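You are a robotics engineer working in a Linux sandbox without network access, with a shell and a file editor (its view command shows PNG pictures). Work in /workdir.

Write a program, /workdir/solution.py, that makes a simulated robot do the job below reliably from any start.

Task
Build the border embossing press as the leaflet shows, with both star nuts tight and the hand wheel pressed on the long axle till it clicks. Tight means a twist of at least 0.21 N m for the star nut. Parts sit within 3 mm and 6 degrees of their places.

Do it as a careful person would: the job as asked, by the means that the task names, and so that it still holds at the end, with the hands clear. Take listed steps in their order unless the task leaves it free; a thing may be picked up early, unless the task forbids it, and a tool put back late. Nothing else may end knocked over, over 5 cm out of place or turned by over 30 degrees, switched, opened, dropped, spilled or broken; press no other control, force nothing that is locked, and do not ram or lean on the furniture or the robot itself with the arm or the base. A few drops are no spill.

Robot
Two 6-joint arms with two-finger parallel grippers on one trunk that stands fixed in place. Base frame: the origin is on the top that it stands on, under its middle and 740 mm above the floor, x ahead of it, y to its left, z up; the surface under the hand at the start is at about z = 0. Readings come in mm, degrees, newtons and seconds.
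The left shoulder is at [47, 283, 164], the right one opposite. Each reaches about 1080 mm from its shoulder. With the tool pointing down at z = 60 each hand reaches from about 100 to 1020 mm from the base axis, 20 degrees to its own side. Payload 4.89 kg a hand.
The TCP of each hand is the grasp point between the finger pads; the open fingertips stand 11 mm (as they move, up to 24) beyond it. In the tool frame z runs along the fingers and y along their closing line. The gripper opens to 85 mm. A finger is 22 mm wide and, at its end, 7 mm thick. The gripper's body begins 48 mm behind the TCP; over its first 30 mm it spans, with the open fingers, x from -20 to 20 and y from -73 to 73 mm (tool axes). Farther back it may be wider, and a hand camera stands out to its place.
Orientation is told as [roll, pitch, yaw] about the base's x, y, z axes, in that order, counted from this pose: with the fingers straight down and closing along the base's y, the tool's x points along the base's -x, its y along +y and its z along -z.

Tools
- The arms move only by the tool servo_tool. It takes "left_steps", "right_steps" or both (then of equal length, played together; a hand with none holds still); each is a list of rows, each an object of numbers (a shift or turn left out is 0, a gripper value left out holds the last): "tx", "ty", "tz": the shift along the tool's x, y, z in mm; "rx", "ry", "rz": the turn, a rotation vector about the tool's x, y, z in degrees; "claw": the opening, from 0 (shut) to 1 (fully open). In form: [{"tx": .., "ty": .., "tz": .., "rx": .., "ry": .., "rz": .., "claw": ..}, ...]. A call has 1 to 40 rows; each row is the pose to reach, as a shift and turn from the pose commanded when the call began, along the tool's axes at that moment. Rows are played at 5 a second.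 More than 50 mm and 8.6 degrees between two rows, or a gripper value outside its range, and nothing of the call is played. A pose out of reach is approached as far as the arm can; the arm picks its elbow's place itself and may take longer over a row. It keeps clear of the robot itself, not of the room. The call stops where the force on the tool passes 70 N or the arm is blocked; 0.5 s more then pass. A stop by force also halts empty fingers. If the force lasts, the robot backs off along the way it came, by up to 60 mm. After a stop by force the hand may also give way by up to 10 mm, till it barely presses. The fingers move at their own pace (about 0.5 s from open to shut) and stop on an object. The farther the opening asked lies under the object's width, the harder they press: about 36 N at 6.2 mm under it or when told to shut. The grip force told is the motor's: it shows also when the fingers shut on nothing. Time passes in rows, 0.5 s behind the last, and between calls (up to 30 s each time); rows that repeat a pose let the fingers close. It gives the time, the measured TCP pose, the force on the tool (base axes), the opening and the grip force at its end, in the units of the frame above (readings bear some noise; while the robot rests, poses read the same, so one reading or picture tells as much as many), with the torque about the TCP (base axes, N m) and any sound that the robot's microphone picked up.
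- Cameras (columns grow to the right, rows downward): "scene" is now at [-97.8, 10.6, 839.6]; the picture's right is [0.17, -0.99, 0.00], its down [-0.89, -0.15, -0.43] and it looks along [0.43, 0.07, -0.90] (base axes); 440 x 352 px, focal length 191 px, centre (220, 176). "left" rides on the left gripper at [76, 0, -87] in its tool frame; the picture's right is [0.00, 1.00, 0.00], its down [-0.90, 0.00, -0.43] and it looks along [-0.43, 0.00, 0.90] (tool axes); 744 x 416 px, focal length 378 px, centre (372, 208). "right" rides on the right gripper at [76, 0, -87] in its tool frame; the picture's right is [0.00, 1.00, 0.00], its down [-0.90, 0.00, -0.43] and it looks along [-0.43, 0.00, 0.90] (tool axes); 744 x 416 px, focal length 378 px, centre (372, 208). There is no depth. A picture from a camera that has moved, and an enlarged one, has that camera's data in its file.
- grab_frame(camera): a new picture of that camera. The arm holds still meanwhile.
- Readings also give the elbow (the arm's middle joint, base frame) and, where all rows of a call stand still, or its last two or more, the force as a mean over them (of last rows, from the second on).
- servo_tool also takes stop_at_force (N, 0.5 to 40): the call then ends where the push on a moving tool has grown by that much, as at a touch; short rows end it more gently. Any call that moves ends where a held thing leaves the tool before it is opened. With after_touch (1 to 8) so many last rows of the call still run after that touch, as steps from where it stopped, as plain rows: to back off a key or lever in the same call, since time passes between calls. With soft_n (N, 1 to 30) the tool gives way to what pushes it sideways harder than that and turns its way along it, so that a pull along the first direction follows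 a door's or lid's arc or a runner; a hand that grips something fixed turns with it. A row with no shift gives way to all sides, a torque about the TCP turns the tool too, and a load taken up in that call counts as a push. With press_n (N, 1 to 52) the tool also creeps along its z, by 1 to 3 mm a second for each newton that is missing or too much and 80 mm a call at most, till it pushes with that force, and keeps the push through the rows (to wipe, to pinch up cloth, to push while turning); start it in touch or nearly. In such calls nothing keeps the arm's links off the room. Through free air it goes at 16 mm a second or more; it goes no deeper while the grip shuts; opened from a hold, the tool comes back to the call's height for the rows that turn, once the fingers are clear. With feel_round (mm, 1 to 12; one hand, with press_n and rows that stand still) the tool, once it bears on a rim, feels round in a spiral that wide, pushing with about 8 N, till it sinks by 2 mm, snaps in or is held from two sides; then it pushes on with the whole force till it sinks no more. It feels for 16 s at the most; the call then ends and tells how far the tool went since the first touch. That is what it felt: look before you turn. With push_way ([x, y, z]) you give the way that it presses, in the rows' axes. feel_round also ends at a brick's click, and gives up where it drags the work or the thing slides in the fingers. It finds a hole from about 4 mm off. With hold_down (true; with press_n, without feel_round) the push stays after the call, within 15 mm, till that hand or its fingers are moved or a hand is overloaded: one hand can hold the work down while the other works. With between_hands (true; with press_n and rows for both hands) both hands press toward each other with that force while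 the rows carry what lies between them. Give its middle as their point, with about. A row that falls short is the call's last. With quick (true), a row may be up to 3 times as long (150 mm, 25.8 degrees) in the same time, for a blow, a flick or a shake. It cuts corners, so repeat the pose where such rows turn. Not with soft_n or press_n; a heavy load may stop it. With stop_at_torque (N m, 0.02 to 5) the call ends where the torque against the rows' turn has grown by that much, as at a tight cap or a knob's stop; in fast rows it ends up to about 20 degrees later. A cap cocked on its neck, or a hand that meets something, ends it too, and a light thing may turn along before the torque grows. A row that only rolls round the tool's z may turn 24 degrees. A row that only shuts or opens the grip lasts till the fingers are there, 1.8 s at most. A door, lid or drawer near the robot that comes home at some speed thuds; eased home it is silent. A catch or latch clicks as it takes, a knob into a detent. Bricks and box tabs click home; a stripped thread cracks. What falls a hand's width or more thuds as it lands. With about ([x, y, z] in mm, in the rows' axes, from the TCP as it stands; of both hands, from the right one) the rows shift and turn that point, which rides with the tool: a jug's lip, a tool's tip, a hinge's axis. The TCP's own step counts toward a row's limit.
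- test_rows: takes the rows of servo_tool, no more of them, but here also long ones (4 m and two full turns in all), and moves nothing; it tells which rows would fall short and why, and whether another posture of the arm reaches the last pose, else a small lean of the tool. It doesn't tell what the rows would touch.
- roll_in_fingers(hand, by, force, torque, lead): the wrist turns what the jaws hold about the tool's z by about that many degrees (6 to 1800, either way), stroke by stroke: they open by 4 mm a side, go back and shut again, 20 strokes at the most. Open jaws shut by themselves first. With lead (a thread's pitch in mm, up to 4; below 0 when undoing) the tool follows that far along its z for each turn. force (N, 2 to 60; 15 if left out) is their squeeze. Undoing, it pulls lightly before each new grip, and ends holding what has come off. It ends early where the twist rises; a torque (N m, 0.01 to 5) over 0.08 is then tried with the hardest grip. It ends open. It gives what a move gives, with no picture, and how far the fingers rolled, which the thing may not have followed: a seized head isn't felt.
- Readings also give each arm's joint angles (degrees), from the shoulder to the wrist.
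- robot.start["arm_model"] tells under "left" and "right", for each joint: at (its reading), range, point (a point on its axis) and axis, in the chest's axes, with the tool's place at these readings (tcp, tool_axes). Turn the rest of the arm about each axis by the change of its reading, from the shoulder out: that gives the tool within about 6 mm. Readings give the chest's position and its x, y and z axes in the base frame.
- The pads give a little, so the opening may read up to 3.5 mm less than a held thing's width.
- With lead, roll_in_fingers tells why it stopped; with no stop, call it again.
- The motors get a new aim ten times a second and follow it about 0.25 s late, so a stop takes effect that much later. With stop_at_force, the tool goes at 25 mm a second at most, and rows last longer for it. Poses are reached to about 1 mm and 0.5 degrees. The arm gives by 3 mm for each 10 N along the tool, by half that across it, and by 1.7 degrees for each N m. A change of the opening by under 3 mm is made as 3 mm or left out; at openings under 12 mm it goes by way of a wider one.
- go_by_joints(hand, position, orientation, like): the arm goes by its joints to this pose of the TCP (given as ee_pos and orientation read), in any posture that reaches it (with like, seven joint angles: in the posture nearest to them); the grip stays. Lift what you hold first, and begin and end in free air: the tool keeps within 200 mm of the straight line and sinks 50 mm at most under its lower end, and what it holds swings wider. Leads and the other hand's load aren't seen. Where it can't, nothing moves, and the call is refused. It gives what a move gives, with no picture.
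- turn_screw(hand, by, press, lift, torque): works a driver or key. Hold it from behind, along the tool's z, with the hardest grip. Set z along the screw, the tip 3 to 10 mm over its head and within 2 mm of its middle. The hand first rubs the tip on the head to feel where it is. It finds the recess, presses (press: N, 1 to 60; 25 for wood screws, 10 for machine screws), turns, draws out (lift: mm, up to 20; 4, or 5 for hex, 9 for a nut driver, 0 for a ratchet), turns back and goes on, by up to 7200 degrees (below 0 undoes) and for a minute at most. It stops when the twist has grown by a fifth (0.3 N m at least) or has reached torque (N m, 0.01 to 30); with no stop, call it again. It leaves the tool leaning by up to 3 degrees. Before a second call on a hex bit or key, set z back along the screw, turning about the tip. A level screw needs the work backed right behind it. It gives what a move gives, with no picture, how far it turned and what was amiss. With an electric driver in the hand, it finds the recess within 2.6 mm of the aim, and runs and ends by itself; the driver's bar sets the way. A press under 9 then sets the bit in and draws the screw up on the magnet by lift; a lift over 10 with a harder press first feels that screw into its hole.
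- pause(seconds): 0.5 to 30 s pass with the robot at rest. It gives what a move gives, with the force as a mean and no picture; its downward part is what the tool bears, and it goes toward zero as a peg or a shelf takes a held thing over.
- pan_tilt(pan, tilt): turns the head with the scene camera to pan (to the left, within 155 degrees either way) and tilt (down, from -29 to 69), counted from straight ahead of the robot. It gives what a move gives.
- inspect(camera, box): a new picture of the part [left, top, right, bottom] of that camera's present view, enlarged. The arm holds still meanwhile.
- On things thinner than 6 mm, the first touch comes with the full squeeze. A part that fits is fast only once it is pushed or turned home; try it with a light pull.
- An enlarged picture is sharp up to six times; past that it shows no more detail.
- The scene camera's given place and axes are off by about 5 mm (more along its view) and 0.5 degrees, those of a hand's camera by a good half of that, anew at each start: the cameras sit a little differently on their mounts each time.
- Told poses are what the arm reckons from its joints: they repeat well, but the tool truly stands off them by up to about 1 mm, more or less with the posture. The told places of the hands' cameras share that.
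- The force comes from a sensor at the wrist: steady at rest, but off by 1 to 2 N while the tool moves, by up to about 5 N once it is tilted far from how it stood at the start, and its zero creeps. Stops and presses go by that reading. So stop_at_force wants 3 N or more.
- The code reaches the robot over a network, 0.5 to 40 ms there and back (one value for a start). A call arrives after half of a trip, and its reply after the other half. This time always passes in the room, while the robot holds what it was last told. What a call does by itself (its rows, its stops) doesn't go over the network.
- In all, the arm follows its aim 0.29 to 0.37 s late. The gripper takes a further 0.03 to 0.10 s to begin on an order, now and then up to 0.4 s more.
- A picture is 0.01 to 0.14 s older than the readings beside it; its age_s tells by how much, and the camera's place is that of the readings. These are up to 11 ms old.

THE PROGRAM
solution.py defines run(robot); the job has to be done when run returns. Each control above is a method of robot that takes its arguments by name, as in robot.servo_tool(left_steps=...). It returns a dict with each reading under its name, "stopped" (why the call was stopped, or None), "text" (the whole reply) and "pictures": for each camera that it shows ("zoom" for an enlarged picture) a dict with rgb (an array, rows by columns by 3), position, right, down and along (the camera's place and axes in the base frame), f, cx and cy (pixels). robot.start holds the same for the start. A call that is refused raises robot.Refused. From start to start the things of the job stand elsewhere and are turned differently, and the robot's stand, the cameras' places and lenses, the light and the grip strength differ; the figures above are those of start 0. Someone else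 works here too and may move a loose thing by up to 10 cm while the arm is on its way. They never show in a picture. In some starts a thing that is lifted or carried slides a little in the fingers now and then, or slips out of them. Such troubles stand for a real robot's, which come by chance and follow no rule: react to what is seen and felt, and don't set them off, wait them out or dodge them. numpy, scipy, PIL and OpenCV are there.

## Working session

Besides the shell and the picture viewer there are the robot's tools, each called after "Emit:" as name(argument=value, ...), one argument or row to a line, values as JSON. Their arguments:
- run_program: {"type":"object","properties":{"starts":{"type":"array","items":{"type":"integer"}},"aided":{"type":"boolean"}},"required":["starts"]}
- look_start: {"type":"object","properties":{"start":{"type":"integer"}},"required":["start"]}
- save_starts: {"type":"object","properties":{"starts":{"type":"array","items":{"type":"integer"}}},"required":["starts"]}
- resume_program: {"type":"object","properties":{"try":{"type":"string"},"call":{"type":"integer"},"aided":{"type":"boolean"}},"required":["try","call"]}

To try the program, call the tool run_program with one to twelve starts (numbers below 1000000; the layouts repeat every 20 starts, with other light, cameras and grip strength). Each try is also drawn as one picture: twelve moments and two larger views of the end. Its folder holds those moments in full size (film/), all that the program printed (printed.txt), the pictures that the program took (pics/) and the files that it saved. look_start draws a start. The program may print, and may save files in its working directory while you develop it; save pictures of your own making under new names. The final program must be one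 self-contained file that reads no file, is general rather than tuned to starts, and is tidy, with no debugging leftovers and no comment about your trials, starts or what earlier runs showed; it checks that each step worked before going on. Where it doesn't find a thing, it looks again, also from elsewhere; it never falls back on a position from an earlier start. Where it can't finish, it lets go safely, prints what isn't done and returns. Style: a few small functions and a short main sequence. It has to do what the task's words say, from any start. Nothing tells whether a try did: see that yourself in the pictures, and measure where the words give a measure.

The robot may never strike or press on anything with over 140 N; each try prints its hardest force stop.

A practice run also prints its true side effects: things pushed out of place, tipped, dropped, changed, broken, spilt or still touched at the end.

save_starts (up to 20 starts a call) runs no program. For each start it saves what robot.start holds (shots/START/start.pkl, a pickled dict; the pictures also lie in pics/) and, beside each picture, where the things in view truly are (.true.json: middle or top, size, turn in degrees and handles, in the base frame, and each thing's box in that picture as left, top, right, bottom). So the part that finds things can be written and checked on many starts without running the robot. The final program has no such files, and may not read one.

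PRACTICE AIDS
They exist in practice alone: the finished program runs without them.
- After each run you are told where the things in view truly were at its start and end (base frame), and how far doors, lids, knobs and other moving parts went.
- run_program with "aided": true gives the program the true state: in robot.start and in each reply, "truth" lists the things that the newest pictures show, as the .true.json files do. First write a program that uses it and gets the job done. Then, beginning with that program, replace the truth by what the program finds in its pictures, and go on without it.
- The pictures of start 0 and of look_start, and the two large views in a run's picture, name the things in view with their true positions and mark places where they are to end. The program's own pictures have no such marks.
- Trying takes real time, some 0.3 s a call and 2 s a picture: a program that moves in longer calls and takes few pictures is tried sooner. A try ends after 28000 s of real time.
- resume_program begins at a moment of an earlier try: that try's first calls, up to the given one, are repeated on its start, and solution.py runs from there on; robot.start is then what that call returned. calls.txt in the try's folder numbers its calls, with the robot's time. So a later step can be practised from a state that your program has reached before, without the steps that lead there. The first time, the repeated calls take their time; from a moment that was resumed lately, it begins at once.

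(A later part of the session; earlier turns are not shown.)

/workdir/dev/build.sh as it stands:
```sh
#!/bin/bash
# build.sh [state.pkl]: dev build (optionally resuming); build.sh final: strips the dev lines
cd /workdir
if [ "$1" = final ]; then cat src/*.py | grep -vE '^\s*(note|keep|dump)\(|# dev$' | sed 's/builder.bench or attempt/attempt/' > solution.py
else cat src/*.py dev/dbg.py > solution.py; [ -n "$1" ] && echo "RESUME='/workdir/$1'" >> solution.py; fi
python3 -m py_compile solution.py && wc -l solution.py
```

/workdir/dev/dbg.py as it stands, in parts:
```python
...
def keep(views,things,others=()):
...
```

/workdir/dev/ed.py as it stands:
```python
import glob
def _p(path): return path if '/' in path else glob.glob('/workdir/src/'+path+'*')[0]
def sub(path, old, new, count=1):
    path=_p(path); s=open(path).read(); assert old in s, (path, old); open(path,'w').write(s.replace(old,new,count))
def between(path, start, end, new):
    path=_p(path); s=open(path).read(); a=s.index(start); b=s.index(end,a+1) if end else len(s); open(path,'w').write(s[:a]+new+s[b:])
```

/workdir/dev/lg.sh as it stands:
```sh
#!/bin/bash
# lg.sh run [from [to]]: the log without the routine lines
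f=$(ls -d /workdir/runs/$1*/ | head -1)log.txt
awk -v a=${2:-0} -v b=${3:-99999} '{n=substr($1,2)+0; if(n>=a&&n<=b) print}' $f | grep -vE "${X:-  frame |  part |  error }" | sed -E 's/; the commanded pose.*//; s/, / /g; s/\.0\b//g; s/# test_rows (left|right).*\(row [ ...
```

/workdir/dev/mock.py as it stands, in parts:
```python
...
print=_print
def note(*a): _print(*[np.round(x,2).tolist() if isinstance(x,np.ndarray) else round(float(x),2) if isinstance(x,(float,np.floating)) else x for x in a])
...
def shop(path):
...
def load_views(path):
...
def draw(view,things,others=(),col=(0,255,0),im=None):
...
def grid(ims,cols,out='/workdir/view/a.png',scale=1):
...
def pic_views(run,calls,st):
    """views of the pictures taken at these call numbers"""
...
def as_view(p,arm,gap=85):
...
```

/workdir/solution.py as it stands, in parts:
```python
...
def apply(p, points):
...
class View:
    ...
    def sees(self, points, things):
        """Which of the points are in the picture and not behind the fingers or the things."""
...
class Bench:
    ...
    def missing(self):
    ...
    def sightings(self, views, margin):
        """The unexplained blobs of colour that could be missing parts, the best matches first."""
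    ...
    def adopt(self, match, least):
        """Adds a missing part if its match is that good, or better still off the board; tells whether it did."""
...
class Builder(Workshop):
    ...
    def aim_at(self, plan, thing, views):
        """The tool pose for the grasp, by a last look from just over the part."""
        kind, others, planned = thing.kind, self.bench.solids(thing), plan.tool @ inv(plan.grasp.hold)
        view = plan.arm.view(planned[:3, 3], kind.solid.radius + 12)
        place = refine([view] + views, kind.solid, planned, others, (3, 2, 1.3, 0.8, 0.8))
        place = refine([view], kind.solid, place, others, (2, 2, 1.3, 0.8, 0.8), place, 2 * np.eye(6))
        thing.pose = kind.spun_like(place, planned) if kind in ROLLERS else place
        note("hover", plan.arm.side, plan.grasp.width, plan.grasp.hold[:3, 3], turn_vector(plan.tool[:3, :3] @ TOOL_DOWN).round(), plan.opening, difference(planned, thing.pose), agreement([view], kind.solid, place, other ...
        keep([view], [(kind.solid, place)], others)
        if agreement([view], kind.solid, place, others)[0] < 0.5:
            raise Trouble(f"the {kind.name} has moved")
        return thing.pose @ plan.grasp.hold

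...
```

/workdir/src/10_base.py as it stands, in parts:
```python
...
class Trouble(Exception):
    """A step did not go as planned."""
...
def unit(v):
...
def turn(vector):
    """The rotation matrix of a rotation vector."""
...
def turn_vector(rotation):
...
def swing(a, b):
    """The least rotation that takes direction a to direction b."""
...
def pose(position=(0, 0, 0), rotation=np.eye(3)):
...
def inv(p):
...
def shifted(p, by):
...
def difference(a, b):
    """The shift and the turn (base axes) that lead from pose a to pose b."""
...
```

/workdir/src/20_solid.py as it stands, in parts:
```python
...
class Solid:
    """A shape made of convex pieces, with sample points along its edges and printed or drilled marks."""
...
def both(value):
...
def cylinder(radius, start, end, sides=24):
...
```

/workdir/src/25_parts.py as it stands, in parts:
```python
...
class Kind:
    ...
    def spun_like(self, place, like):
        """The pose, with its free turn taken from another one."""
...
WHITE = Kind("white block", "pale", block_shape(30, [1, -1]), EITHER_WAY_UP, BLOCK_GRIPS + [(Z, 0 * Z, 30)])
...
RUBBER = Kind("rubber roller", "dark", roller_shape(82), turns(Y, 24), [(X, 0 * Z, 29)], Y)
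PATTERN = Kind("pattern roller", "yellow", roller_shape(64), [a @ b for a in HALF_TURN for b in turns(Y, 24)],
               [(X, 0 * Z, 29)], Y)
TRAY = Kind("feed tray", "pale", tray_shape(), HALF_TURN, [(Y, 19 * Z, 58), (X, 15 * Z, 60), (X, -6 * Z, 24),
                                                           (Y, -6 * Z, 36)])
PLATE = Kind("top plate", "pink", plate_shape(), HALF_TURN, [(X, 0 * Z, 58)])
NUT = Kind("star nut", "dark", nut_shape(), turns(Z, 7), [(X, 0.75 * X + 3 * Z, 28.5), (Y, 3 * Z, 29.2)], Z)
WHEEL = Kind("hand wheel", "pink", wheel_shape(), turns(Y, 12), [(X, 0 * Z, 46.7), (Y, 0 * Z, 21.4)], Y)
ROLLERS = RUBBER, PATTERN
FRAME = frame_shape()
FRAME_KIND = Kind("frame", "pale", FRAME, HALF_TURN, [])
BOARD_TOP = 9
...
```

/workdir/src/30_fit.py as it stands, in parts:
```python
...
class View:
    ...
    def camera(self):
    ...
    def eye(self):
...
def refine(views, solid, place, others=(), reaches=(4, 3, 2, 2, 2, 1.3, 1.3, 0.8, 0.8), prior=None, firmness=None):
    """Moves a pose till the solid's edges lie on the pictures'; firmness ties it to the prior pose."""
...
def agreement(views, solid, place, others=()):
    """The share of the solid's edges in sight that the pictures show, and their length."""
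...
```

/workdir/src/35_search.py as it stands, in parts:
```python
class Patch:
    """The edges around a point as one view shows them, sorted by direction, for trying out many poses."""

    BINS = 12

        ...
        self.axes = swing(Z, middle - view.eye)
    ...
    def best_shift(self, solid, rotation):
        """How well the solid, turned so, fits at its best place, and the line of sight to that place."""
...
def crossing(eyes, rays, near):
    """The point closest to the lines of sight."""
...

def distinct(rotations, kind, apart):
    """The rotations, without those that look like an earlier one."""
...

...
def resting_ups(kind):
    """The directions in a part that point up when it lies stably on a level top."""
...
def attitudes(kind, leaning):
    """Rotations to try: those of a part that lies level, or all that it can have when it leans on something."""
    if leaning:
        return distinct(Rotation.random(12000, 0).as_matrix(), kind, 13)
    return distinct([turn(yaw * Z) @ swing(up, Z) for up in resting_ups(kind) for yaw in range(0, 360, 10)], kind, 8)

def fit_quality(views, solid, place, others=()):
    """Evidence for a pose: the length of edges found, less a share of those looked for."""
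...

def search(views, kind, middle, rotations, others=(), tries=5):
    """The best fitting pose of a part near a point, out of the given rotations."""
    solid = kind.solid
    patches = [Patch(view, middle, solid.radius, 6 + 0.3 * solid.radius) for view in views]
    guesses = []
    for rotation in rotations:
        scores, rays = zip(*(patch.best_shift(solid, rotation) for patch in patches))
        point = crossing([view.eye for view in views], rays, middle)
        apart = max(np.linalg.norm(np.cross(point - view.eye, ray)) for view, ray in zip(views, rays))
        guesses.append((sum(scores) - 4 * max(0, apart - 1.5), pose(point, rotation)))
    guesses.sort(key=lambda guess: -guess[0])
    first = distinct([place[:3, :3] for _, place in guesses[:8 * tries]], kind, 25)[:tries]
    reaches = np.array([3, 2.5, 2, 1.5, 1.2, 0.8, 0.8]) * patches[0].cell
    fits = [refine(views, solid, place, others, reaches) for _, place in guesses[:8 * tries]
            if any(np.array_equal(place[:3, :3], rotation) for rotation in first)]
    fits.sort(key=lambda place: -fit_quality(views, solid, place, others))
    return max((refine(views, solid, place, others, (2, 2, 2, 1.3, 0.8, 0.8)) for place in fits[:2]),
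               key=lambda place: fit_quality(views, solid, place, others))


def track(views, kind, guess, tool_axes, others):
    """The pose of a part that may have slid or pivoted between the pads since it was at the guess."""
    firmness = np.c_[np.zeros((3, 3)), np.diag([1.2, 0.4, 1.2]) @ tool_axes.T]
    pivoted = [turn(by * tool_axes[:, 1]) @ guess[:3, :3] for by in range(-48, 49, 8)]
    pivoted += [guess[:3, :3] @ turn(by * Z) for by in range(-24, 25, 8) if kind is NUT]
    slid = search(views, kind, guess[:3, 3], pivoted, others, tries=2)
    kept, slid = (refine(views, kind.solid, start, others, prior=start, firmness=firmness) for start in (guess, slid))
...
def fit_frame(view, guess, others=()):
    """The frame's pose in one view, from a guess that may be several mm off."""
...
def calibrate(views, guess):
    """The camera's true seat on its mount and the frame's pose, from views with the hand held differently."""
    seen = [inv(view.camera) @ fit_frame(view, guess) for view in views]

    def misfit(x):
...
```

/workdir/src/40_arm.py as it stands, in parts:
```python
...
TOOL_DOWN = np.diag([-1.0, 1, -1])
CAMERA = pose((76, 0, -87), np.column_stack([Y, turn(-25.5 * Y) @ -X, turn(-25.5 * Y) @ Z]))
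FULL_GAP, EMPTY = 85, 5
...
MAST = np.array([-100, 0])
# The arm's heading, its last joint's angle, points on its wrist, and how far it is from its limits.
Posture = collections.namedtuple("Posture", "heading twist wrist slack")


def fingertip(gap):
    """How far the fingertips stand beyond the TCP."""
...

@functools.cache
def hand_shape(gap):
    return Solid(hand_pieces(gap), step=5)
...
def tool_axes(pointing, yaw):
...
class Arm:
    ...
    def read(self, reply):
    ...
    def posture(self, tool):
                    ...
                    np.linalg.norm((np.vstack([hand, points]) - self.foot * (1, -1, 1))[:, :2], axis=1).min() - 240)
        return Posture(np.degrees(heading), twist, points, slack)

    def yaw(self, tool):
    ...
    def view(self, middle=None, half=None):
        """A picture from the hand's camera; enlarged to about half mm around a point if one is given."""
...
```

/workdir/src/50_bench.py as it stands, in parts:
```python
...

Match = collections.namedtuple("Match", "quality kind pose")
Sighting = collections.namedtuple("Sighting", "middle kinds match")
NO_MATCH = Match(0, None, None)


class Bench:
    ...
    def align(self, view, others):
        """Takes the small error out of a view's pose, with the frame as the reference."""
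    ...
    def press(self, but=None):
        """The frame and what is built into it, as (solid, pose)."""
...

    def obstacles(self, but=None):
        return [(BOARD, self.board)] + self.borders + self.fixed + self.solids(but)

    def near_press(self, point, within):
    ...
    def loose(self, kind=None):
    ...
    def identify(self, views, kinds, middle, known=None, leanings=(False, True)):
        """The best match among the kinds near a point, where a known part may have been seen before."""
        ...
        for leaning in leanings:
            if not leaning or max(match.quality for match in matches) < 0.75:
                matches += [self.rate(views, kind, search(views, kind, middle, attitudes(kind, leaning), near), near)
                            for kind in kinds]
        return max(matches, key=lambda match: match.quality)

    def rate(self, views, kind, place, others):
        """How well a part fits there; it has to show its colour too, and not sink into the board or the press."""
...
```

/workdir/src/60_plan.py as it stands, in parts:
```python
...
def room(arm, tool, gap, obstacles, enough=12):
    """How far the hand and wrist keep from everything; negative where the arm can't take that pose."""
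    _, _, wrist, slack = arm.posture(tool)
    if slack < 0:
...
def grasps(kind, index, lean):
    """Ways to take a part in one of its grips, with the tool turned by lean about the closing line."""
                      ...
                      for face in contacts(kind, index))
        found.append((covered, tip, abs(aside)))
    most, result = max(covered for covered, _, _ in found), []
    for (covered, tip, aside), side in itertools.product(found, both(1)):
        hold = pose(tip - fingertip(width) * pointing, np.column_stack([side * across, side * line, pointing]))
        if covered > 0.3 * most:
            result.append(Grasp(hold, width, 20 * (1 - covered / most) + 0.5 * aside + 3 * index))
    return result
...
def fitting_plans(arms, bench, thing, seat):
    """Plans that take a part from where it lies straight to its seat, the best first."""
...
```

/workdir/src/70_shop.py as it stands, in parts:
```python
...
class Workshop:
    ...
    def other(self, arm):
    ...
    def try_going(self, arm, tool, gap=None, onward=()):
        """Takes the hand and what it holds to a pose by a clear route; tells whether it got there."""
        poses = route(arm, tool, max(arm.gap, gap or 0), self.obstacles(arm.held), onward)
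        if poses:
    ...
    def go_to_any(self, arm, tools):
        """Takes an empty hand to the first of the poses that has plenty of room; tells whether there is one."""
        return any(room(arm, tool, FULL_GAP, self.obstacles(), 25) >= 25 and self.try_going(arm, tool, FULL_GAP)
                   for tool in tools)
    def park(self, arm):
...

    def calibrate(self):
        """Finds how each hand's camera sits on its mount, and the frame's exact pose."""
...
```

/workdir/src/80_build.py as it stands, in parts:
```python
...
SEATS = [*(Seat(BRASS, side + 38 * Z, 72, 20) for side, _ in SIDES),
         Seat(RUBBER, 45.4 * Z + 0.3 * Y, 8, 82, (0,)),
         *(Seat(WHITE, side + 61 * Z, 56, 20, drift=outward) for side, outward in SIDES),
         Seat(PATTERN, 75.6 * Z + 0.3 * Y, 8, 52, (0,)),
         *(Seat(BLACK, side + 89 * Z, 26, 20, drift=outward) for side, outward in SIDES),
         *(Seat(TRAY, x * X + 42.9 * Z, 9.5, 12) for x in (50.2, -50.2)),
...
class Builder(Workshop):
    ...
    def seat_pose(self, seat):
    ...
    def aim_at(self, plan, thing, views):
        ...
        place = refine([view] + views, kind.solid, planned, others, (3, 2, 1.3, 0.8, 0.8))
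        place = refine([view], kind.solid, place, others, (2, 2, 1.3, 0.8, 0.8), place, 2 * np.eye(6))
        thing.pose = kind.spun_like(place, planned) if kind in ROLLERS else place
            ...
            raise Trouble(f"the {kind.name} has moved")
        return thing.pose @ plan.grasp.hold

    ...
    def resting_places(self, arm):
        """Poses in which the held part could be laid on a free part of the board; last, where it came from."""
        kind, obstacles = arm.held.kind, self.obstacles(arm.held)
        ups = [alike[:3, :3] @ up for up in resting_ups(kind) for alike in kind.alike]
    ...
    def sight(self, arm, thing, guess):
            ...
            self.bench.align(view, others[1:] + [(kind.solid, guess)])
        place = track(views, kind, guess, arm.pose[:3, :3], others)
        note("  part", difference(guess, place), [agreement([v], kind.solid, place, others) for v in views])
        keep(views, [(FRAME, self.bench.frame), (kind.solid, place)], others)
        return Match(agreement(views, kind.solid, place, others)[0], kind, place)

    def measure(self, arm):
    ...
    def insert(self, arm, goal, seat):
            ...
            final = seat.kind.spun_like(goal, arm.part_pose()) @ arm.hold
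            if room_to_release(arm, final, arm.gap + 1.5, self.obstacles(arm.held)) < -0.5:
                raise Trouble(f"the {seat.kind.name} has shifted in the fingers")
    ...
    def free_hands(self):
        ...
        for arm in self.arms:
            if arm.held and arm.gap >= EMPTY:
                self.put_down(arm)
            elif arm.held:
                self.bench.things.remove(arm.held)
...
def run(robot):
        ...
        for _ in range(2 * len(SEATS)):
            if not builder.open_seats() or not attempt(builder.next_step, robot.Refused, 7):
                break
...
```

View /workdir/view/a.png

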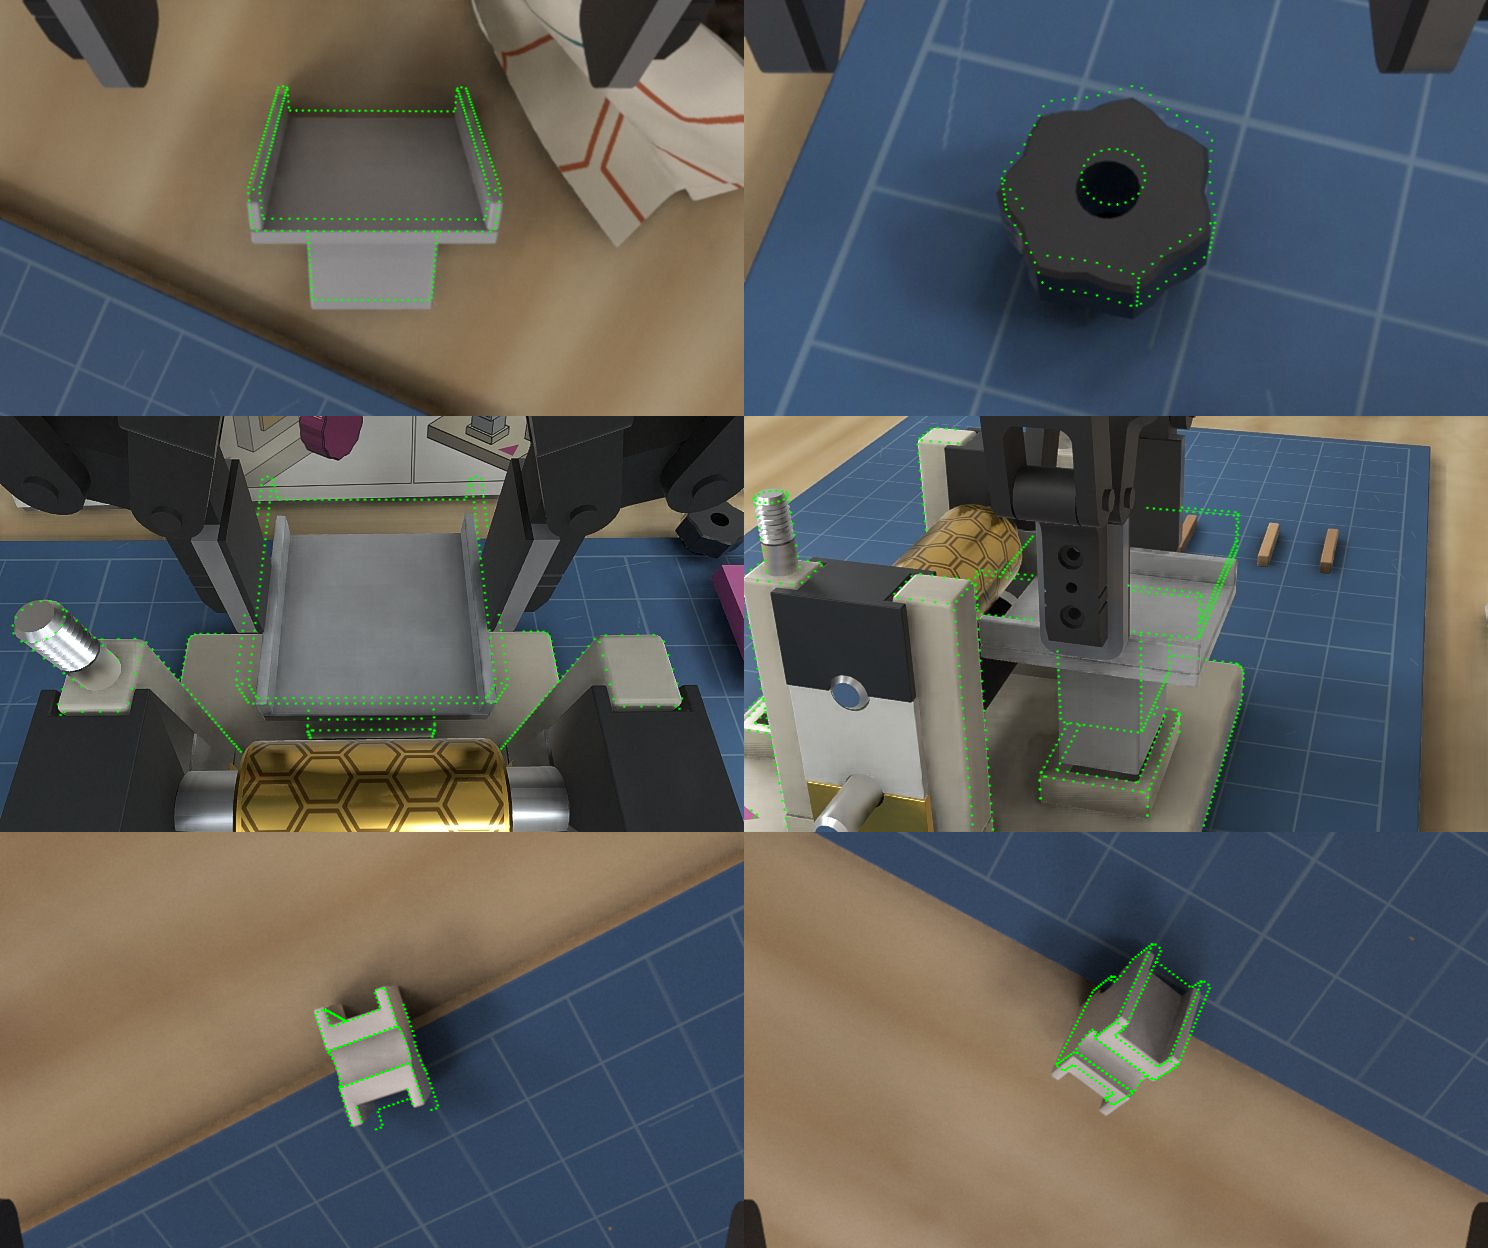

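```bash
cd /workdir; grep mount runs/038_start98/log.txt | cut -c1-200; cat > /tmp/t.py <<'EOF'
exec(open('/workdir/dev/mock.py').read())
w=shop('038_start85/views_118.pkl')
for calls,mid in ((range(119,127),[212.4,148.9,18.9]),(range(67,75),[221.5,147,23.6]),(range(201,209),[212.8,148.9,17.8])):
    ps=pic_views('038_start85',calls,None); vs=[as_view(p,w.arms[0]) for p in ps]
    for tries in (5,10,20):
        t=time.time(); p=search(vs,WHITE,np.array(mid),attitudes(WHITE,True),[],tries); print(len(vs),tries,agreement(vs,WHITE.solid,p)[0].round(2),p[:3,3],p[2,:3].round(2).tolist(),round(time.time()-t,1))
print(len(attitudes(WHITE,True)))
EOF
OMP_NUM_THREADS=1 python3 /tmp/t.py
```

```text
[30] mount left 4 [1.0, -6.3, 0.2, -0.0, -0.3, -0.1] frame [404.3, 50.5, 9.4, -0.1, 0.0, -0.0]
[44] mount right 4 [-0.5, 2.6, -4.6, 0.1, 0.2, 0.1] frame [404.9, 49.9, 9.0, 0.0, 0.1, -0.0]
2 5 0.55 [219.5 147.5  19.6] [-0.55, -0.0, -0.83] 3.7
2 10 0.55 [219.5 147.5  19.6] [-0.55, -0.0, -0.83] 3.2
2 20 0.55 [219.5 147.5  19.6] [-0.55, -0.0, -0.83] 3.7
2 5 0.53 [219.2 147.4  19.5] [-0.55, -0.0, -0.84] 3.4
2 10 0.53 [219.2 147.4  19.5] [-0.55, -0.0, -0.84] 3.8
2 20 0.53 [219.2 147.4  19.5] [-0.55, -0.0, -0.84] 3.9
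2 5 0.72 [216.4 147.5  19.7] [0.37, -0.03, 0.93] 3.3
2 10 0.72 [216.4 147.5  19.7] [0.37, -0.03, 0.93] 3.5
2 20 0.72 [216.4 147.5  19.7] [0.37, -0.03, 0.93] 4.0
860
```

```bash
cd /workdir; cat > /tmp/t.py <<'EOF'
exec(open('/workdir/dev/mock.py').read())
w=shop('038_start85/views_118.pkl'); kind=WHITE; solid=kind.solid
V=lambda calls:[as_view(p,w.arms[0]) for p in pic_views('038_start85',calls,None)]
T=search(V(range(201,209)),WHITE,np.array([212.8,148.9,17.8]),attitudes(WHITE,True))
ims=[]
for calls,mid in ((range(119,127),[212.4,148.9,18.9]),(range(67,75),[221.5,147,23.6])):
    views=V(calls); middle=np.array(mid); P=refine(views,solid,T); print('true',agreement(views,solid,P),difference(T,P))
    ims+=[cv2.resize(draw(v,[(WHITE.solid,P)]),(744,416))[100:330,250:520] for v in views]
    patches = [Patch(view, middle, solid.radius, 6 + 0.3 * solid.radius) for view in views]; g=[]
    for rotation in attitudes(WHITE,True)+[P[:3,:3]]:
        scores, rays = zip(*(patch.best_shift(solid, rotation) for patch in patches))
        point = crossing([view.eye for view in views], rays, middle)
        apart = max(np.linalg.norm(np.cross(point - view.eye, ray)) for view, ray in zip(views, rays))
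        g.append((sum(scores) - 4 * max(0, apart - 1.5),min(np.linalg.norm(turn_vector(rotation@a[:3,:3]@P[:3,:3].T)) for a in kind.alike),point,rotation))
    g.sort(key=lambda x:-x[0])
    print([(round(x[0]),round(x[1])) for x in g[:12]])
    for i,x in enumerate(g):
        if x[1]<16:
            f=refine(views,solid,pose(x[2],x[3]),(),np.array([3, 2.5, 2, 1.5, 1.2, 0.8, 0.8]) * patches[0].cell)
            print(i,round(x[0]),round(x[1]),x[2]-P[:3,3],agreement(views,solid,f)[0].round(2))
grid(ims,4,scale=1.3)
EOF
OMP_NUM_THREADS=1 python3 /tmp/t.py
```

```text
true (np.float64(0.9049536329892042), np.float64(479.2777339231052)) [ 0.1  0.5 -0.3  2.2 -0.5  0.2]
[(171, 0), (74, 11), (71, 19), (61, 13), (46, 26), (44, 12), (37, 14), (25, 33), (24, 26), (23, 42), (16, 38), (15, 43)]
0 171 0 [-0.2 -0.  -0.2] 0.9
1 74 11 [-0.4 -0.8 -0.5] 0.55
3 61 13 [-1.3 -1.  -5.8] 0.44
5 44 12 [ 1.1 -0.6  1. ] 0.46
6 37 14 [-0.7  2.4  0.3] 0.64
48 -18 14 [-1.5  0.9 -0.5] 0.38
122 -41 14 [-0.   2.9  2.7] 0.42
true (np.float64(0.938664757368975), np.float64(483.8200105550045)) [ 0.1  0.4 -0.2  2.1 -0.9  0.4]
[(166, 0), (80, 11), (74, 19), (62, 14), (48, 26), (37, 12), (27, 33), (26, 26), (24, 42), (23, 14), (22, 21), (22, 38)]
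0 166 0 [-0.   0.   0.2] 0.94
1 80 11 [-0.9 -0.4 -0.7] 0.56
3 62 14 [-1.9 -1.2 -4.8] 0.47
5 37 12 [ 1.1  0.3 -0.3] 0.43
9 23 14 [-0.9  3.  -0.5] 0.49
36 -13 14 [ 0.8  3.  -0.5] 0.37
44 -17 15 [-3.2  2.1  3.6] 0.34
```

View /workdir/view/a.png

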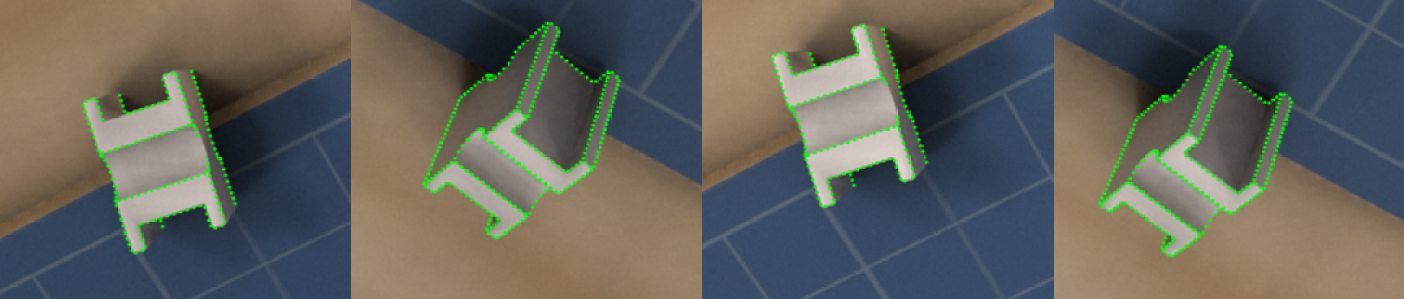

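```bash
cd /workdir; cat > /tmp/e.py <<'EOF'
exec(open('/workdir/dev/ed.py').read())
between('35','def search(views','def track(','''def search(views, kind, middle, rotations, others=(), tries=5):
    """The best fitting pose of a part near a point, out of the given rotations."""
    def guess(rotation):
        scores, rays = zip(*(patch.best_shift(solid, rotation) for patch in patches))
        point = crossing([view.eye for view in views], rays, middle)
        miss = max(np.linalg.norm(np.cross(point - view.eye, ray)) for view, ray in zip(views, rays))
        return Match(sum(scores) - 4 * max(0, miss - 1.5), kind, pose(point, rotation))

    def climb(best):
        for step in (6, 6, 6, 3):
            best = best_of([best] + [guess(turn(by * axis) @ best.pose[:3, :3])
                                     for axis in (X, Y, Z) for by in both(step)])
        return best

    solid = kind.solid
    patches = [Patch(view, middle, solid.radius, 6 + 0.3 * solid.radius) for view in views]
    guesses = sorted(map(guess, rotations), key=lambda match: -match.quality)[:8 * tries]
    guesses = [guesses[i] for i in distinct([match.pose[:3, :3] for match in guesses], kind, 25)[:tries]]
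    reaches = np.array([3, 2.5, 2, 1.5, 1.2, 0.8, 0.8]) * patches[0].cell
    fits = [refine(views, solid, match.pose, others, reaches) for match in guesses + list(map(climb, guesses[:2]))]
    fits.sort(key=lambda place: -fit_quality(views, solid, place, others))
    return max((refine(views, solid, place, others, (2, 2, 2, 1.3, 0.8, 0.8)) for place in fits[:2]),
               key=lambda place: fit_quality(views, solid, place, others))


''')
between('35','def distinct(','@functools.cache\ndef resting_ups','''def distinct(rotations, kind, least):
    """The indices of the rotations that look at least so many degrees different from those kept before them."""
    alike, kept, seen = np.array([a[:3, :3] for a in kind.alike]), [], np.zeros((0, 9))
    for i, rotation in enumerate(rotations):
        if not np.any(seen @ rotation.ravel() > 1 + 2 * np.cos(np.radians(least))):
            kept.append(i)
            seen = np.vstack([seen, (rotation @ alike).reshape(-1, 9)])
    return kept


''')
between('35','''    if leaning:
''','def fit_quality','''    rotations = Rotation.random(12000, 0).as_matrix() if leaning else [
        turn(yaw * Z) @ swing(up, Z) for up in resting_ups(kind) for yaw in range(0, 360, 10)]
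    return [rotations[i] for i in distinct(rotations, kind, 13 if leaning else 8)]


''')
sub('35','''class Patch:''','''class Match(NamedTuple):
    """How well a kind of part fits the pictures in a pose."""
    quality: float
    kind: Kind = None
    pose: np.ndarray = None


NO_MATCH = Match(0)


def best_of(matches):
    return max(matches, key=lambda match: match.quality)


class Patch:''')
sub('50','''Match = collections.namedtuple("Match", "quality kind pose")
''','')
sub('50','''NO_MATCH = Match(0, None, None)
''','')
sub('50','''            if not leaning or max(match.quality for match in matches) < 0.75:''','''            if not leaning or best_of(matches).quality < 0.75:''')
sub('50','''        return max(matches, key=lambda match: match.quality)

    def rate''','''        return best_of(matches)

    def rate''')
EOF
python3 /tmp/e.py; cat > /tmp/t.py <<'EOF'
exec(open('/workdir/dev/mock.py').read())
w=shop('038_start85/views_118.pkl')
for calls,mid in ((range(119,127),[212.4,148.9,18.9]),(range(67,75),[221.5,147,23.6]),(range(201,209),[212.8,148.9,17.8])):
    ps=pic_views('038_start85',calls,None); vs=[as_view(p,w.arms[0]) for p in ps]
    for lean in (False,True):
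        t=time.time(); p=search(vs,WHITE,np.array(mid),attitudes(WHITE,lean),[]); print(lean,agreement(vs,WHITE.solid,p)[0].round(2),p[:3,3],p[2,:3].round(2).tolist(),round(time.time()-t,1))
EOF
OMP_NUM_THREADS=1 python3 /tmp/t.py; X=zzz dev/lg.sh 038_start93 440 466; ls runs/038_start93/state*
```

```text
False 0.91 [216.5 148.   19.4] [-0.38, -0.01, 0.93] 0.9
True 0.91 [216.5 148.   19.4] [0.38, 0.01, 0.93] 4.0
False 0.41 [214.5 146.2  13.5] [-0.13, 0.07, 0.99] 0.8
True 0.93 [216.5 147.9  19.5] [0.38, 0.01, 0.92] 4.2
False 0.93 [216.5 148.   19.7] [-0.38, -0.01, 0.93] 0.9
True 0.93 [216.5 148.   19.7] [0.38, 0.01, 0.93] 4.1
[446] examined feed tray 2 0.92 [0.5 0.2 -0.8]
[449] hover left 58 [0 0 29] [-0 -0 -76] 74 [-0.3 0.3 0.1 -0.2 -0.2 0.1] [0.95 326.74]
[451] down [-0.6 -0.9 -0.9 -0.2 0.1 -0.4] [-0.8 -0.7 -0.7] None
[453] shut 58 [-1 -0.9 -0.3]
[462]   frame [-0.9 -0.1 0.9 0 -0.1 0] [0.79 365.23]
[462]   frame [-0.7 0.9 -0.8 -0 0 -0] [0.78 585.82]
[462]   part [0.5 -0.1 -0.2 -0 -1.1 -0.3] [[0.41 275.31] [0.27 298.11]]
[462] PRINT Hitch: the feed tray isn't seen between the fingers as it should be.
[465] set down [0.4 0.7 13.8 -0.4 0.2 -0.3] [-0.8 -0.9 0.3]
runs/038_start93/state_1.pkl
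runs/038_start93/state_10.pkl
runs/038_start93/state_11.pkl
runs/038_start93/state_12.pkl
runs/038_start93/state_13.pkl
runs/038_start93/state_14.pkl
runs/038_start93/state_2.pkl
runs/038_start93/state_3.pkl
runs/038_start93/state_4.pkl
runs/038_start93/state_5.pkl
runs/038_start93/state_6.pkl
runs/038_start93/state_7.pkl
runs/038_start93/state_8.pkl
runs/038_start93/state_9.pkl
```

```bash
cd /workdir; cat > /tmp/t.py <<'EOF'
exec(open('/workdir/dev/mock.py').read())
w=shop('038_start93/state_8.pkl'); b=w.bench
ps=pic_views('038_start93',range(461,463),None); print(len(ps))
arm=w.arms[0]; vs=[as_view(ps[0],arm,58),as_view(ps[1],w.arms[1])]
tool=vs[0].told@inv(CAMERA); vs[1].hand.append((hand_shape(58),tool))
hold=[g.hold for g in grasps(TRAY,0,0) if abs(g.hold[2,3]-29)<.6 and abs(g.hold[0,3])<.1][0]
guess=tool@inv(hold); print(guess[:3,3]-b.frame[:3,3])
others=b.press()
for v in vs: b.align(v,others[1:]+[(TRAY.solid,guess)])
p=track(vs,TRAY,guess,tool[:3,:3],others); print(difference(guess,p),agreement(vs,TRAY.solid,p,others))
for dz in (-8,-10,-12,-14):
    q=refine(vs,TRAY.solid,shifted(guess,dz*Z),others); print(dz,difference(guess,q),[agreement([v],TRAY.solid,q,others)[0].round(2) for v in vs])
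pat=[Patch(v,guess[:3,3],TRAY.solid.radius,6+.3*TRAY.solid.radius) for v in vs]
for v,pt in zip(vs,pat):
    s,r=pt.best_shift(TRAY.solid,guess[:3,:3]); print(s,np.linalg.norm(np.cross(q[:3,3]-v.eye,r)), np.linalg.norm(guess[:3,3]-v.eye))
grid([cv2.resize(draw(v,[(TRAY.solid,q)],others),(744,416))[::-1,::-1] for v in vs],2)
EOF
OMP_NUM_THREADS=1 python3 /tmp/t.py
```

```text
2
[51.  -1.  69.6]
  frame [-0.86, -0.11, 0.92, 0.01, -0.12, 0.01] (np.float64(0.7926773768653517), np.float64(362.3568828922609))
  frame [-0.74, 0.93, -0.82, -0.03, 0.0, -0.01] (np.float64(0.78032056486714), np.float64(585.8239081074407))
[  2.1   2.3 -15.1   0.1   1.2   0.5] (np.float64(0.513413112987076), np.float64(603.0831852150358))
-8 [ 0.3  0.9 -9.6  0.2  0.6 -0.3] [np.float64(0.52), np.float64(0.44)]
-10 [  0.9  -1.7 -12.3  -4.1  -0.2   0.3] [np.float64(0.56), np.float64(0.61)]
-12 [  0.5  -0.6 -13.7  -0.5   0.5   0.1] [np.float64(0.9), np.float64(0.87)]
-14 [  0.5  -0.6 -13.7  -0.5   0.5   0.1] [np.float64(0.9), np.float64(0.87)]
53.657119449883 10.324684517260625 136.96369876402903
54.06422626294943 1.7291818501485443 314.83465439691327
```

```bash
cd /workdir; cat > /tmp/e.py <<'EOF'
exec(open('/workdir/dev/ed.py').read())
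between('35','def track(','def calibrate(','''def settled(views, kind, start, others, firmness):
    """The fit nearest to a pose, to which firmness ties it."""
    place = refine(views, kind.solid, start, others, prior=start, firmness=firmness)
    return Match(agreement(views, kind.solid, place, others)[0], kind, place)


def track(views, kind, guess, tool_axes, others):
    """The match of a part that may have slid or pivoted between the pads since it was at the guess."""
    firmness = np.c_[np.zeros((3, 3)), np.diag([1.2, 0.4, 1.2]) @ tool_axes.T]
    pivoted = [turn(by * tool_axes[:, 1]) @ guess[:3, :3] for by in range(-48, 49, 8)]
    pivoted += [guess[:3, :3] @ turn(by * Z) for by in range(-24, 25, 8) if kind is NUT]
    match = settled(views, kind, guess, others, firmness)
    starts = [search(views, kind, guess[:3, 3], pivoted, others, tries=2)]
    starts += [shifted(guess, -by * Z) for by in (4, 8, 12, 16, 20) if match.quality < 0.7]
    slid = best_of(settled(views, kind, start, others, firmness) for start in starts)
    match = slid if slid.quality > max(match.quality + 0.06, 0.5) else match
    return match._replace(pose=kind.spun_like(match.pose, guess)) if kind in ROLLERS else match


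def recentred(view, solid, guess, slack):
    """The pose, moved across the line of sight to where the solid fits the picture best."""
    ray = Patch(view, guess[:3, 3], solid.radius, slack).best_shift(solid, guess[:3, :3])[1]
    return pose(view.eye + ray * np.linalg.norm(guess[:3, 3] - view.eye), guess[:3, :3])


''')
sub('35','''    seen = [inv(view.camera) @ fit_frame(view, guess) for view in views]
''','''    seen = [inv(view.camera) @ refine([view], FRAME, recentred(view, FRAME, guess, 14)) for view in views]
''')
sub('80','''        place = track(views, kind, guess, arm.pose[:3, :3], others)
        note("  part", difference(guess, place), [agreement([v], kind.solid, place, others) for v in views])
        keep(views, [(FRAME, self.bench.frame), (kind.solid, place)], others)
        return Match(agreement(views, kind.solid, place, others)[0], kind, place)
''','''        match = track(views, kind, guess, arm.pose[:3, :3], others)
        note("  part", difference(guess, match.pose), [agreement([v], kind.solid, match.pose, others) for v in views])
        keep(views, [(FRAME, self.bench.frame), (kind.solid, match.pose)], others)
        return match
''')
between('80','''        place = refine([view], kind.solid, place, others, (2, 2, 1.3, 0.8, 0.8), place, 2 * np.eye(6))''','''        return thing.pose @ plan.grasp.hold''','''        match = best_of(settled([view], kind, start, others, 2 * np.eye(6))
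                        for start in (place, recentred(view, kind.solid, place, 6)))
        note("hover", plan.arm.side, plan.grasp.width, plan.grasp.hold[:3, 3], turn_vector(plan.tool[:3, :3] @ TOOL_DOWN).round(), plan.opening, difference(planned, match.pose), match.quality)
        keep([view], [(kind.solid, match.pose)], others)
        if match.quality < 0.5:
            raise Trouble(f"the {kind.name} has moved")
        thing.pose = kind.spun_like(match.pose, planned) if kind in ROLLERS else match.pose
''')
sub('80','arm.gap + 1.5, self.obstacles(arm.held)) < -0.5:','arm.gap + 0.5, self.obstacles(arm.held)) < -1.2:')
sub('80','''            if arm.held and arm.gap >= EMPTY:
''','''            if arm.held and arm.gap >= EMPTY:
                self.park(self.other(arm))
''')
sub('80','robot.Refused, 7)','robot.Refused, 12)')
# the other arm as an obstacle
sub('40','''# The arm's heading, its last joint's angle, points on its wrist, and how far it is from its limits.
Posture = collections.namedtuple("Posture", "heading twist wrist slack")
''','''

class Posture(NamedTuple):
    """How an arm stands."""
    heading: float
    twist: float       # the last joint's angle
    wrist: np.ndarray  # points along the wrist, from the hand to the forearm
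    elbow: np.ndarray  # where the forearm begins
    slack: float       # how far the arm is from its limits
''')
sub('40','''        return Posture(np.degrees(heading), twist, points, slack)
''','''        return Posture(np.degrees(heading), twist, points, elbow + 130 * aside, slack)

    def bulk(self):
        """The hand, the wrist and the forearm as they stand now, as (solid, pose)."""
        posture = self.posture(self.pose)
        joints = [self.pose[:3, 3] - 120 * self.pose[:3, 2], *posture.wrist[[1, 4, 6]], posture.elbow]
        links = [cylinder(58, a - 15 * unit(b - a), b + 50 * unit(b - a), 8) for a, b in zip(joints, joints[1:])]
        return [(hand_shape(round(self.gap)), self.pose), (Solid(links, step=15), np.eye(4))]
''')
sub('60','    _, _, wrist, slack = arm.posture(tool)','    _, _, wrist, _, slack = arm.posture(tool)')
sub('70','''    def obstacles(self, but=None):
        return self.bench.obstacles(but) if self.bench else []
''','''    def obstacles(self, arm):
        """What one arm has to keep clear of."""
        return self.other(arm).bulk() + (self.bench.obstacles(arm.held) if self.bench else [])
''')
sub('70','max(arm.gap, gap or 0), self.obstacles(arm.held), onward)','max(arm.gap, gap or 0), self.obstacles(arm), onward)')
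sub('70','''        return any(room(arm, tool, FULL_GAP, self.obstacles(), 25) >= 25''','''        obstacles = self.obstacles(arm)
        return any(room(arm, tool, FULL_GAP, obstacles, 25) >= 25''')
sub('80','kind, obstacles = arm.held.kind, self.obstacles(arm.held)','kind, obstacles = arm.held.kind, self.obstacles(arm)')
sub('80','arm.gap + 0.5, self.obstacles(arm.held))','arm.gap + 0.5, self.bench.obstacles(arm.held))')
# deeper grasps
sub('60','''        found.append((covered, tip, abs(aside)))
''','''        found.append((covered, tip, 0.5 * abs(aside) - 0.2 * depth))
''')
sub('60','''    for (covered, tip, aside), side in itertools.product(found, both(1)):''','''    for (covered, tip, offset), side in itertools.product(found, both(1)):''')
sub('60','''20 * (1 - covered / most) + 0.5 * aside + 3 * index))''','''20 * (1 - covered / most) + offset + 3 * index))''')
EOF
python3 /tmp/e.py; grep -n "self.obstacles" src/*.py; cat > /tmp/t.py <<'EOF'
exec(open('/workdir/dev/mock.py').read())
w=shop('038_start93/state_1.pkl'); b=w.bench
for seat in SEATS[1:]:
    th=min(b.loose(seat.kind),key=lambda t:np.linalg.norm(t.pose[:3,3]-w.seat_pose(seat)[:3,3]))
    t=time.time(); p=next(fitting_plans(w.arms,b,th,seat),None)
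    print(seat.kind.name, p and (p.arm.side,p.grasp.hold[:3,3],'tips',(p.grasp.hold[:3,3]+fingertip(p.grasp.width)*p.grasp.hold[:3,2])),round(time.time()-t,1))
    th.pose=w.seat_pose(seat); th.seat=seat
EOF
OMP_NUM_THREADS=1 python3 /tmp/t.py; grep hover runs/038_start93/log.txt | cut -c1-50
```

```text
src/70_shop.py:22:        poses = route(arm, tool, max(arm.gap, gap or 0), self.obstacles(arm), onward)
src/70_shop.py:33:        obstacles = self.obstacles(arm)
src/80_build.py:93:        kind, obstacles = arm.held.kind, self.obstacles(arm)
brass block ('right', array([ 4. ,  0. , 19.3]), 'tips', array([ 4.,  0., -4.])) 4.5
rubber roller ('left', array([ 0. ,  0. , 12.6]), 'tips', array([  0.,   0., -10.])) 2.7
white block ('right', array([ 0. ,  0. , 19.3]), 'tips', array([ 0.,  0., -4.])) 4.7
white block ('right', array([-5. ,  0. , 18.6]), 'tips', array([ 1. ,  0. , -3.9])) 2.5
pattern roller ('left', array([ 0. ,  0. , 16.6]), 'tips', array([ 0.,  0., -6.])) 3.8
black block ('left', array([ 0. ,  0. , 21.3]), 'tips', array([ 0.,  0., -2.])) 5.0
black block None 1.0
feed tray ('left', array([ 0.,  0., 25.]), 'tips', array([0., 0., 7.])) 6.2
feed tray None 0.0
top plate ('right', array([ 0.,  0., 10.]), 'tips', array([ 0.,  0., -8.])) 0.7
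star nut ('right', array([ 0.8,  0. , 19.6]), 'tips', array([ 0.8,  0. , -3. ])) 0.7
star nut ('right', array([ 0.8,  0. , 17.6]), 'tips', array([ 0.8,  0. , -5. ])) 0.3
hand wheel ('right', array([ 0. , -7.6,  5.1]), 'tips', array([  0. ,   2.5, -12.4])) 1.2
[83] hover left 21 [-4.0, 0.0, 19.3] [-0.0, -0.0, 
[116] hover right 21 [4.0, 0.0, 19.3] [-1.0, -0.0,
[146] hover right 21 [4.0, 0.0, 19.3] [0.0, -0.0, 
[181] hover left 29 [0.0, 0.0, 16.6] [3.0, -3.0, -
[206] hover left 29 [0.0, 0.0, 16.6] [2.0, -2.0, -
[243] hover right 21 [0.0, 0.0, 19.3] [-0.0, 0.0, 
[282] hover right 21 [-5.0, 0.0, 18.6] [-11.0, -12
[325] hover left 29 [0.0, 0.0, 16.6] [-3.0, 4.0, -
[362] hover left 21 [0.0, 0.0, 21.3] [-0.0, -0.0, 
[396] hover right 34 [0.0, -9.0, 15.7] [13.0, 28.0
[415] hover right 21 [0.0, 0.0, 21.3] [0.0, -0.0, 
[449] hover left 58 [0.0, 0.0, 29.0] [-0.0, -0.0, 
[491] hover left 58 [0.0, 0.0, 29.0] [0.0, -0.0, -
[525] hover right 60 [0.0, -3.9, 18.9] [24.0, 22.0
[544] hover right 58 [-8.0, 0.0, 25.0] [-0.0, 0.0,
[582] hover right 58 [0.0, 0.0, 12.0] [-0.0, -1.0,
[620] hover right 58 [0.0, 0.0, 16.0] [-4.0, -1.0,
[657] hover right 28.5 [0.8, 0.0, 19.6] [1.0, 1.0,
[704] hover right 28.5 [0.8, 0.0, 19.6] [1.0, 2.0,
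[752] hover right 46.7 [0.0, -6.1, 10.5] [20.0, 26
```

```bash
cd /workdir; cat > /tmp/e.py <<'EOF'
exec(open('/workdir/dev/ed.py').read())
sub('60','''        found.append((covered, tip, 0.5 * abs(aside) - 0.2 * depth))
''','''        found.append((covered, tip, 0.5 * abs(aside) - 0.2 * depth * (kind in THIN)))
''')
sub('25','''ROLLERS = RUBBER, PATTERN
''','''ROLLERS = RUBBER, PATTERN
THIN = TRAY, PLATE  # these are best held deep in the fingers
''')
EOF
python3 /tmp/e.py; cat > /tmp/t.py <<'EOF'
exec(open('/workdir/dev/mock.py').read())
# last look of start 98, slide of start 93
w=shop('038_start93/state_8.pkl'); b=w.bench
ps=pic_views('038_start93',range(461,463),None)
arm=w.arms[0]; vs=[as_view(ps[0],arm,58),as_view(ps[1],w.arms[1])]
tool=vs[0].told@inv(CAMERA); vs[1].hand.append((hand_shape(58),tool))
hold=[g.hold for g in grasps(TRAY,0,0) if abs(g.hold[2,3]-29)<.6 and abs(g.hold[0,3])<.1][0]
guess=tool@inv(hold); others=b.press()
for v in vs: b.align(v,others[1:]+[(TRAY.solid,guess)])
t=time.time(); m=track(vs,TRAY,guess,tool[:3,:3],others); print(difference(guess,m.pose),m.quality,time.time()-t)
# arm against arm: the poses of this view pair
a,c=w.arms; a.pose=a.aim=tool; a.gap=58; c.pose=c.aim=vs[1].told@inv(CAMERA)
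t=time.time(); print('room',room(c,c.pose,85,a.bulk(),100),room(a,a.pose,58,c.bulk(),100),time.time()-t)
for st,calls,k in (('state_9',range(476,487),TRAY),('state_11',range(562,576),NUT)):
    w=shop(f'038_start98/{st}.pkl'); b=w.bench; ps=pic_views('038_start98',calls,None); vs=[as_view(p,w.arms[0]) for p in ps]
    th=min(b.loose(k),key=lambda t:np.linalg.norm(np.cross(t.pose[:3,3]-vs[-1].eye,vs[-1].camera[:3,2])))
    m=b.identify(vs[:2],[k],th.pose[:3,3],th); view=vs[-1]
    place = refine(vs, k.solid, m.pose, [], (3, 2, 1.3, 0.8, 0.8))
    for start in (place, recentred(view, k.solid, place, 6)):
        mm=settled([view], k, start, [], 2 * np.eye(6)); print(len(vs),k.name,m.quality,mm.quality,difference(m.pose,mm.pose))
EOF
OMP_NUM_THREADS=1 python3 /tmp/t.py
```

```text
  frame [-0.86, -0.11, 0.92, 0.01, -0.12, 0.01] (np.float64(0.7926773768653517), np.float64(362.3568828922609))
  frame [-0.74, 0.93, -0.82, -0.03, 0.0, -0.01] (np.float64(0.78032056486714), np.float64(585.8239081074407))
[  0.5  -0.6 -13.7  -0.4   0.5   0.1] 0.8811654064995235 2.040066957473755
room 56.3330078614963 56.33300786149627 0.04453611373901367
3 feed tray 0.7041836765299151 0.4286193399183925 [-0.4 -0.1 -0.1 -0.5 -0.2  0. ]
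3 feed tray 0.7041836765299151 0.7350897706336659 [ 0.6 -2.3  0.7 -0.1  0.2  0. ]Traceback (most recent call last):
  File "/tmp/t.py", line 18, in <module>
    place = refine(vs, k.solid, m.pose, [], (3, 2, 1.3, 0.8, 0.8))
  File "/workdir/src/30_fit.py", line 125, in refine
    equations = [edge_equations(view, solid, place, reach, others) for view in views]
                 ~~~~~~~~~~~~~~^^^^^^^^^^^^^^^^^^^^^^^^^^^^^^^^^^^
  File "/workdir/src/30_fit.py", line 114, in edge_equations
    point, across, miss, clear, weight = match_edges(view, solid, place, reach, others)
                                         ~~~~~~~~~~~^^^^^^^^^^^^^^^^^^^^^^^^^^^^^^^^^^^
  File "/workdir/src/30_fit.py", line 94, in match_edges
    point, along, across, weight = visible_edges(view, solid, place, others)
                                   ~~~~~~~~~~~~~^^^^^^^^^^^^^^^^^^^^^^^^^^^^
  File "/workdir/src/30_fit.py", line 74, in visible_edges
    eye = apply(inv(place), view.eye)
                ~~~^^^^^^^
  File "/workdir/src/10_base.py", line 65, in inv
    return pose(-p[:3, :3].T @ p[:3, 3], p[:3, :3].T)
                 ~^^^^^^^^
TypeError: 'NoneType' object is not subscriptable
```

```bash
cd /workdir; cat > /tmp/e.py <<'EOF'
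exec(open('/workdir/dev/ed.py').read())
sub('80','''        place = refine([view] + views, kind.solid, planned, others, (3, 2, 1.3, 0.8, 0.8))
''','''        if view.sees(apply(planned, kind.solid.inside), others).mean() < 0.15:
            return plan.tool
        place = refine([view] + views, kind.solid, planned, others, (3, 2, 1.3, 0.8, 0.8))
''')
sub('80','by a last look from just over the part."""','by a last look from just over the part if it is in sight from there."""')
EOF
python3 /tmp/e.py; dev/build.sh && cat dev/x_drop.py >> solution.py; cat > /tmp/t.py <<'EOF'
exec(open('/workdir/dev/mock.py').read())
# survey regression on stored views
for f in ('038_start85/views_66','038_start98/views_6*','038_start61/views_66'):
    try: b,vs=load_views(f+'.pkl')
    except Exception as e: print(f,e); continue
    b.things=[]; t=time.time(); _n=note
    def note(*a): pass
    s=b.sightings(vs,120)
    while sum(b.adopt(x.match,.66) for x in s) and b.missing(): s=b.sightings(vs,120)
    note=_n; print(f,len(b.things),[k.name for k in b.missing()],round(time.time()-t))
EOF
OMP_NUM_THREADS=1 python3 /tmp/t.py
```

```text
2062 solution.py
038_start85/views_66 14 [] 57
038_start98/views_6* 3 ['brass block', 'rubber roller', 'white block', 'pattern roller', 'black block', 'feed tray', 'top plate'] 20
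038_start61/views_66 14 [] 65
```

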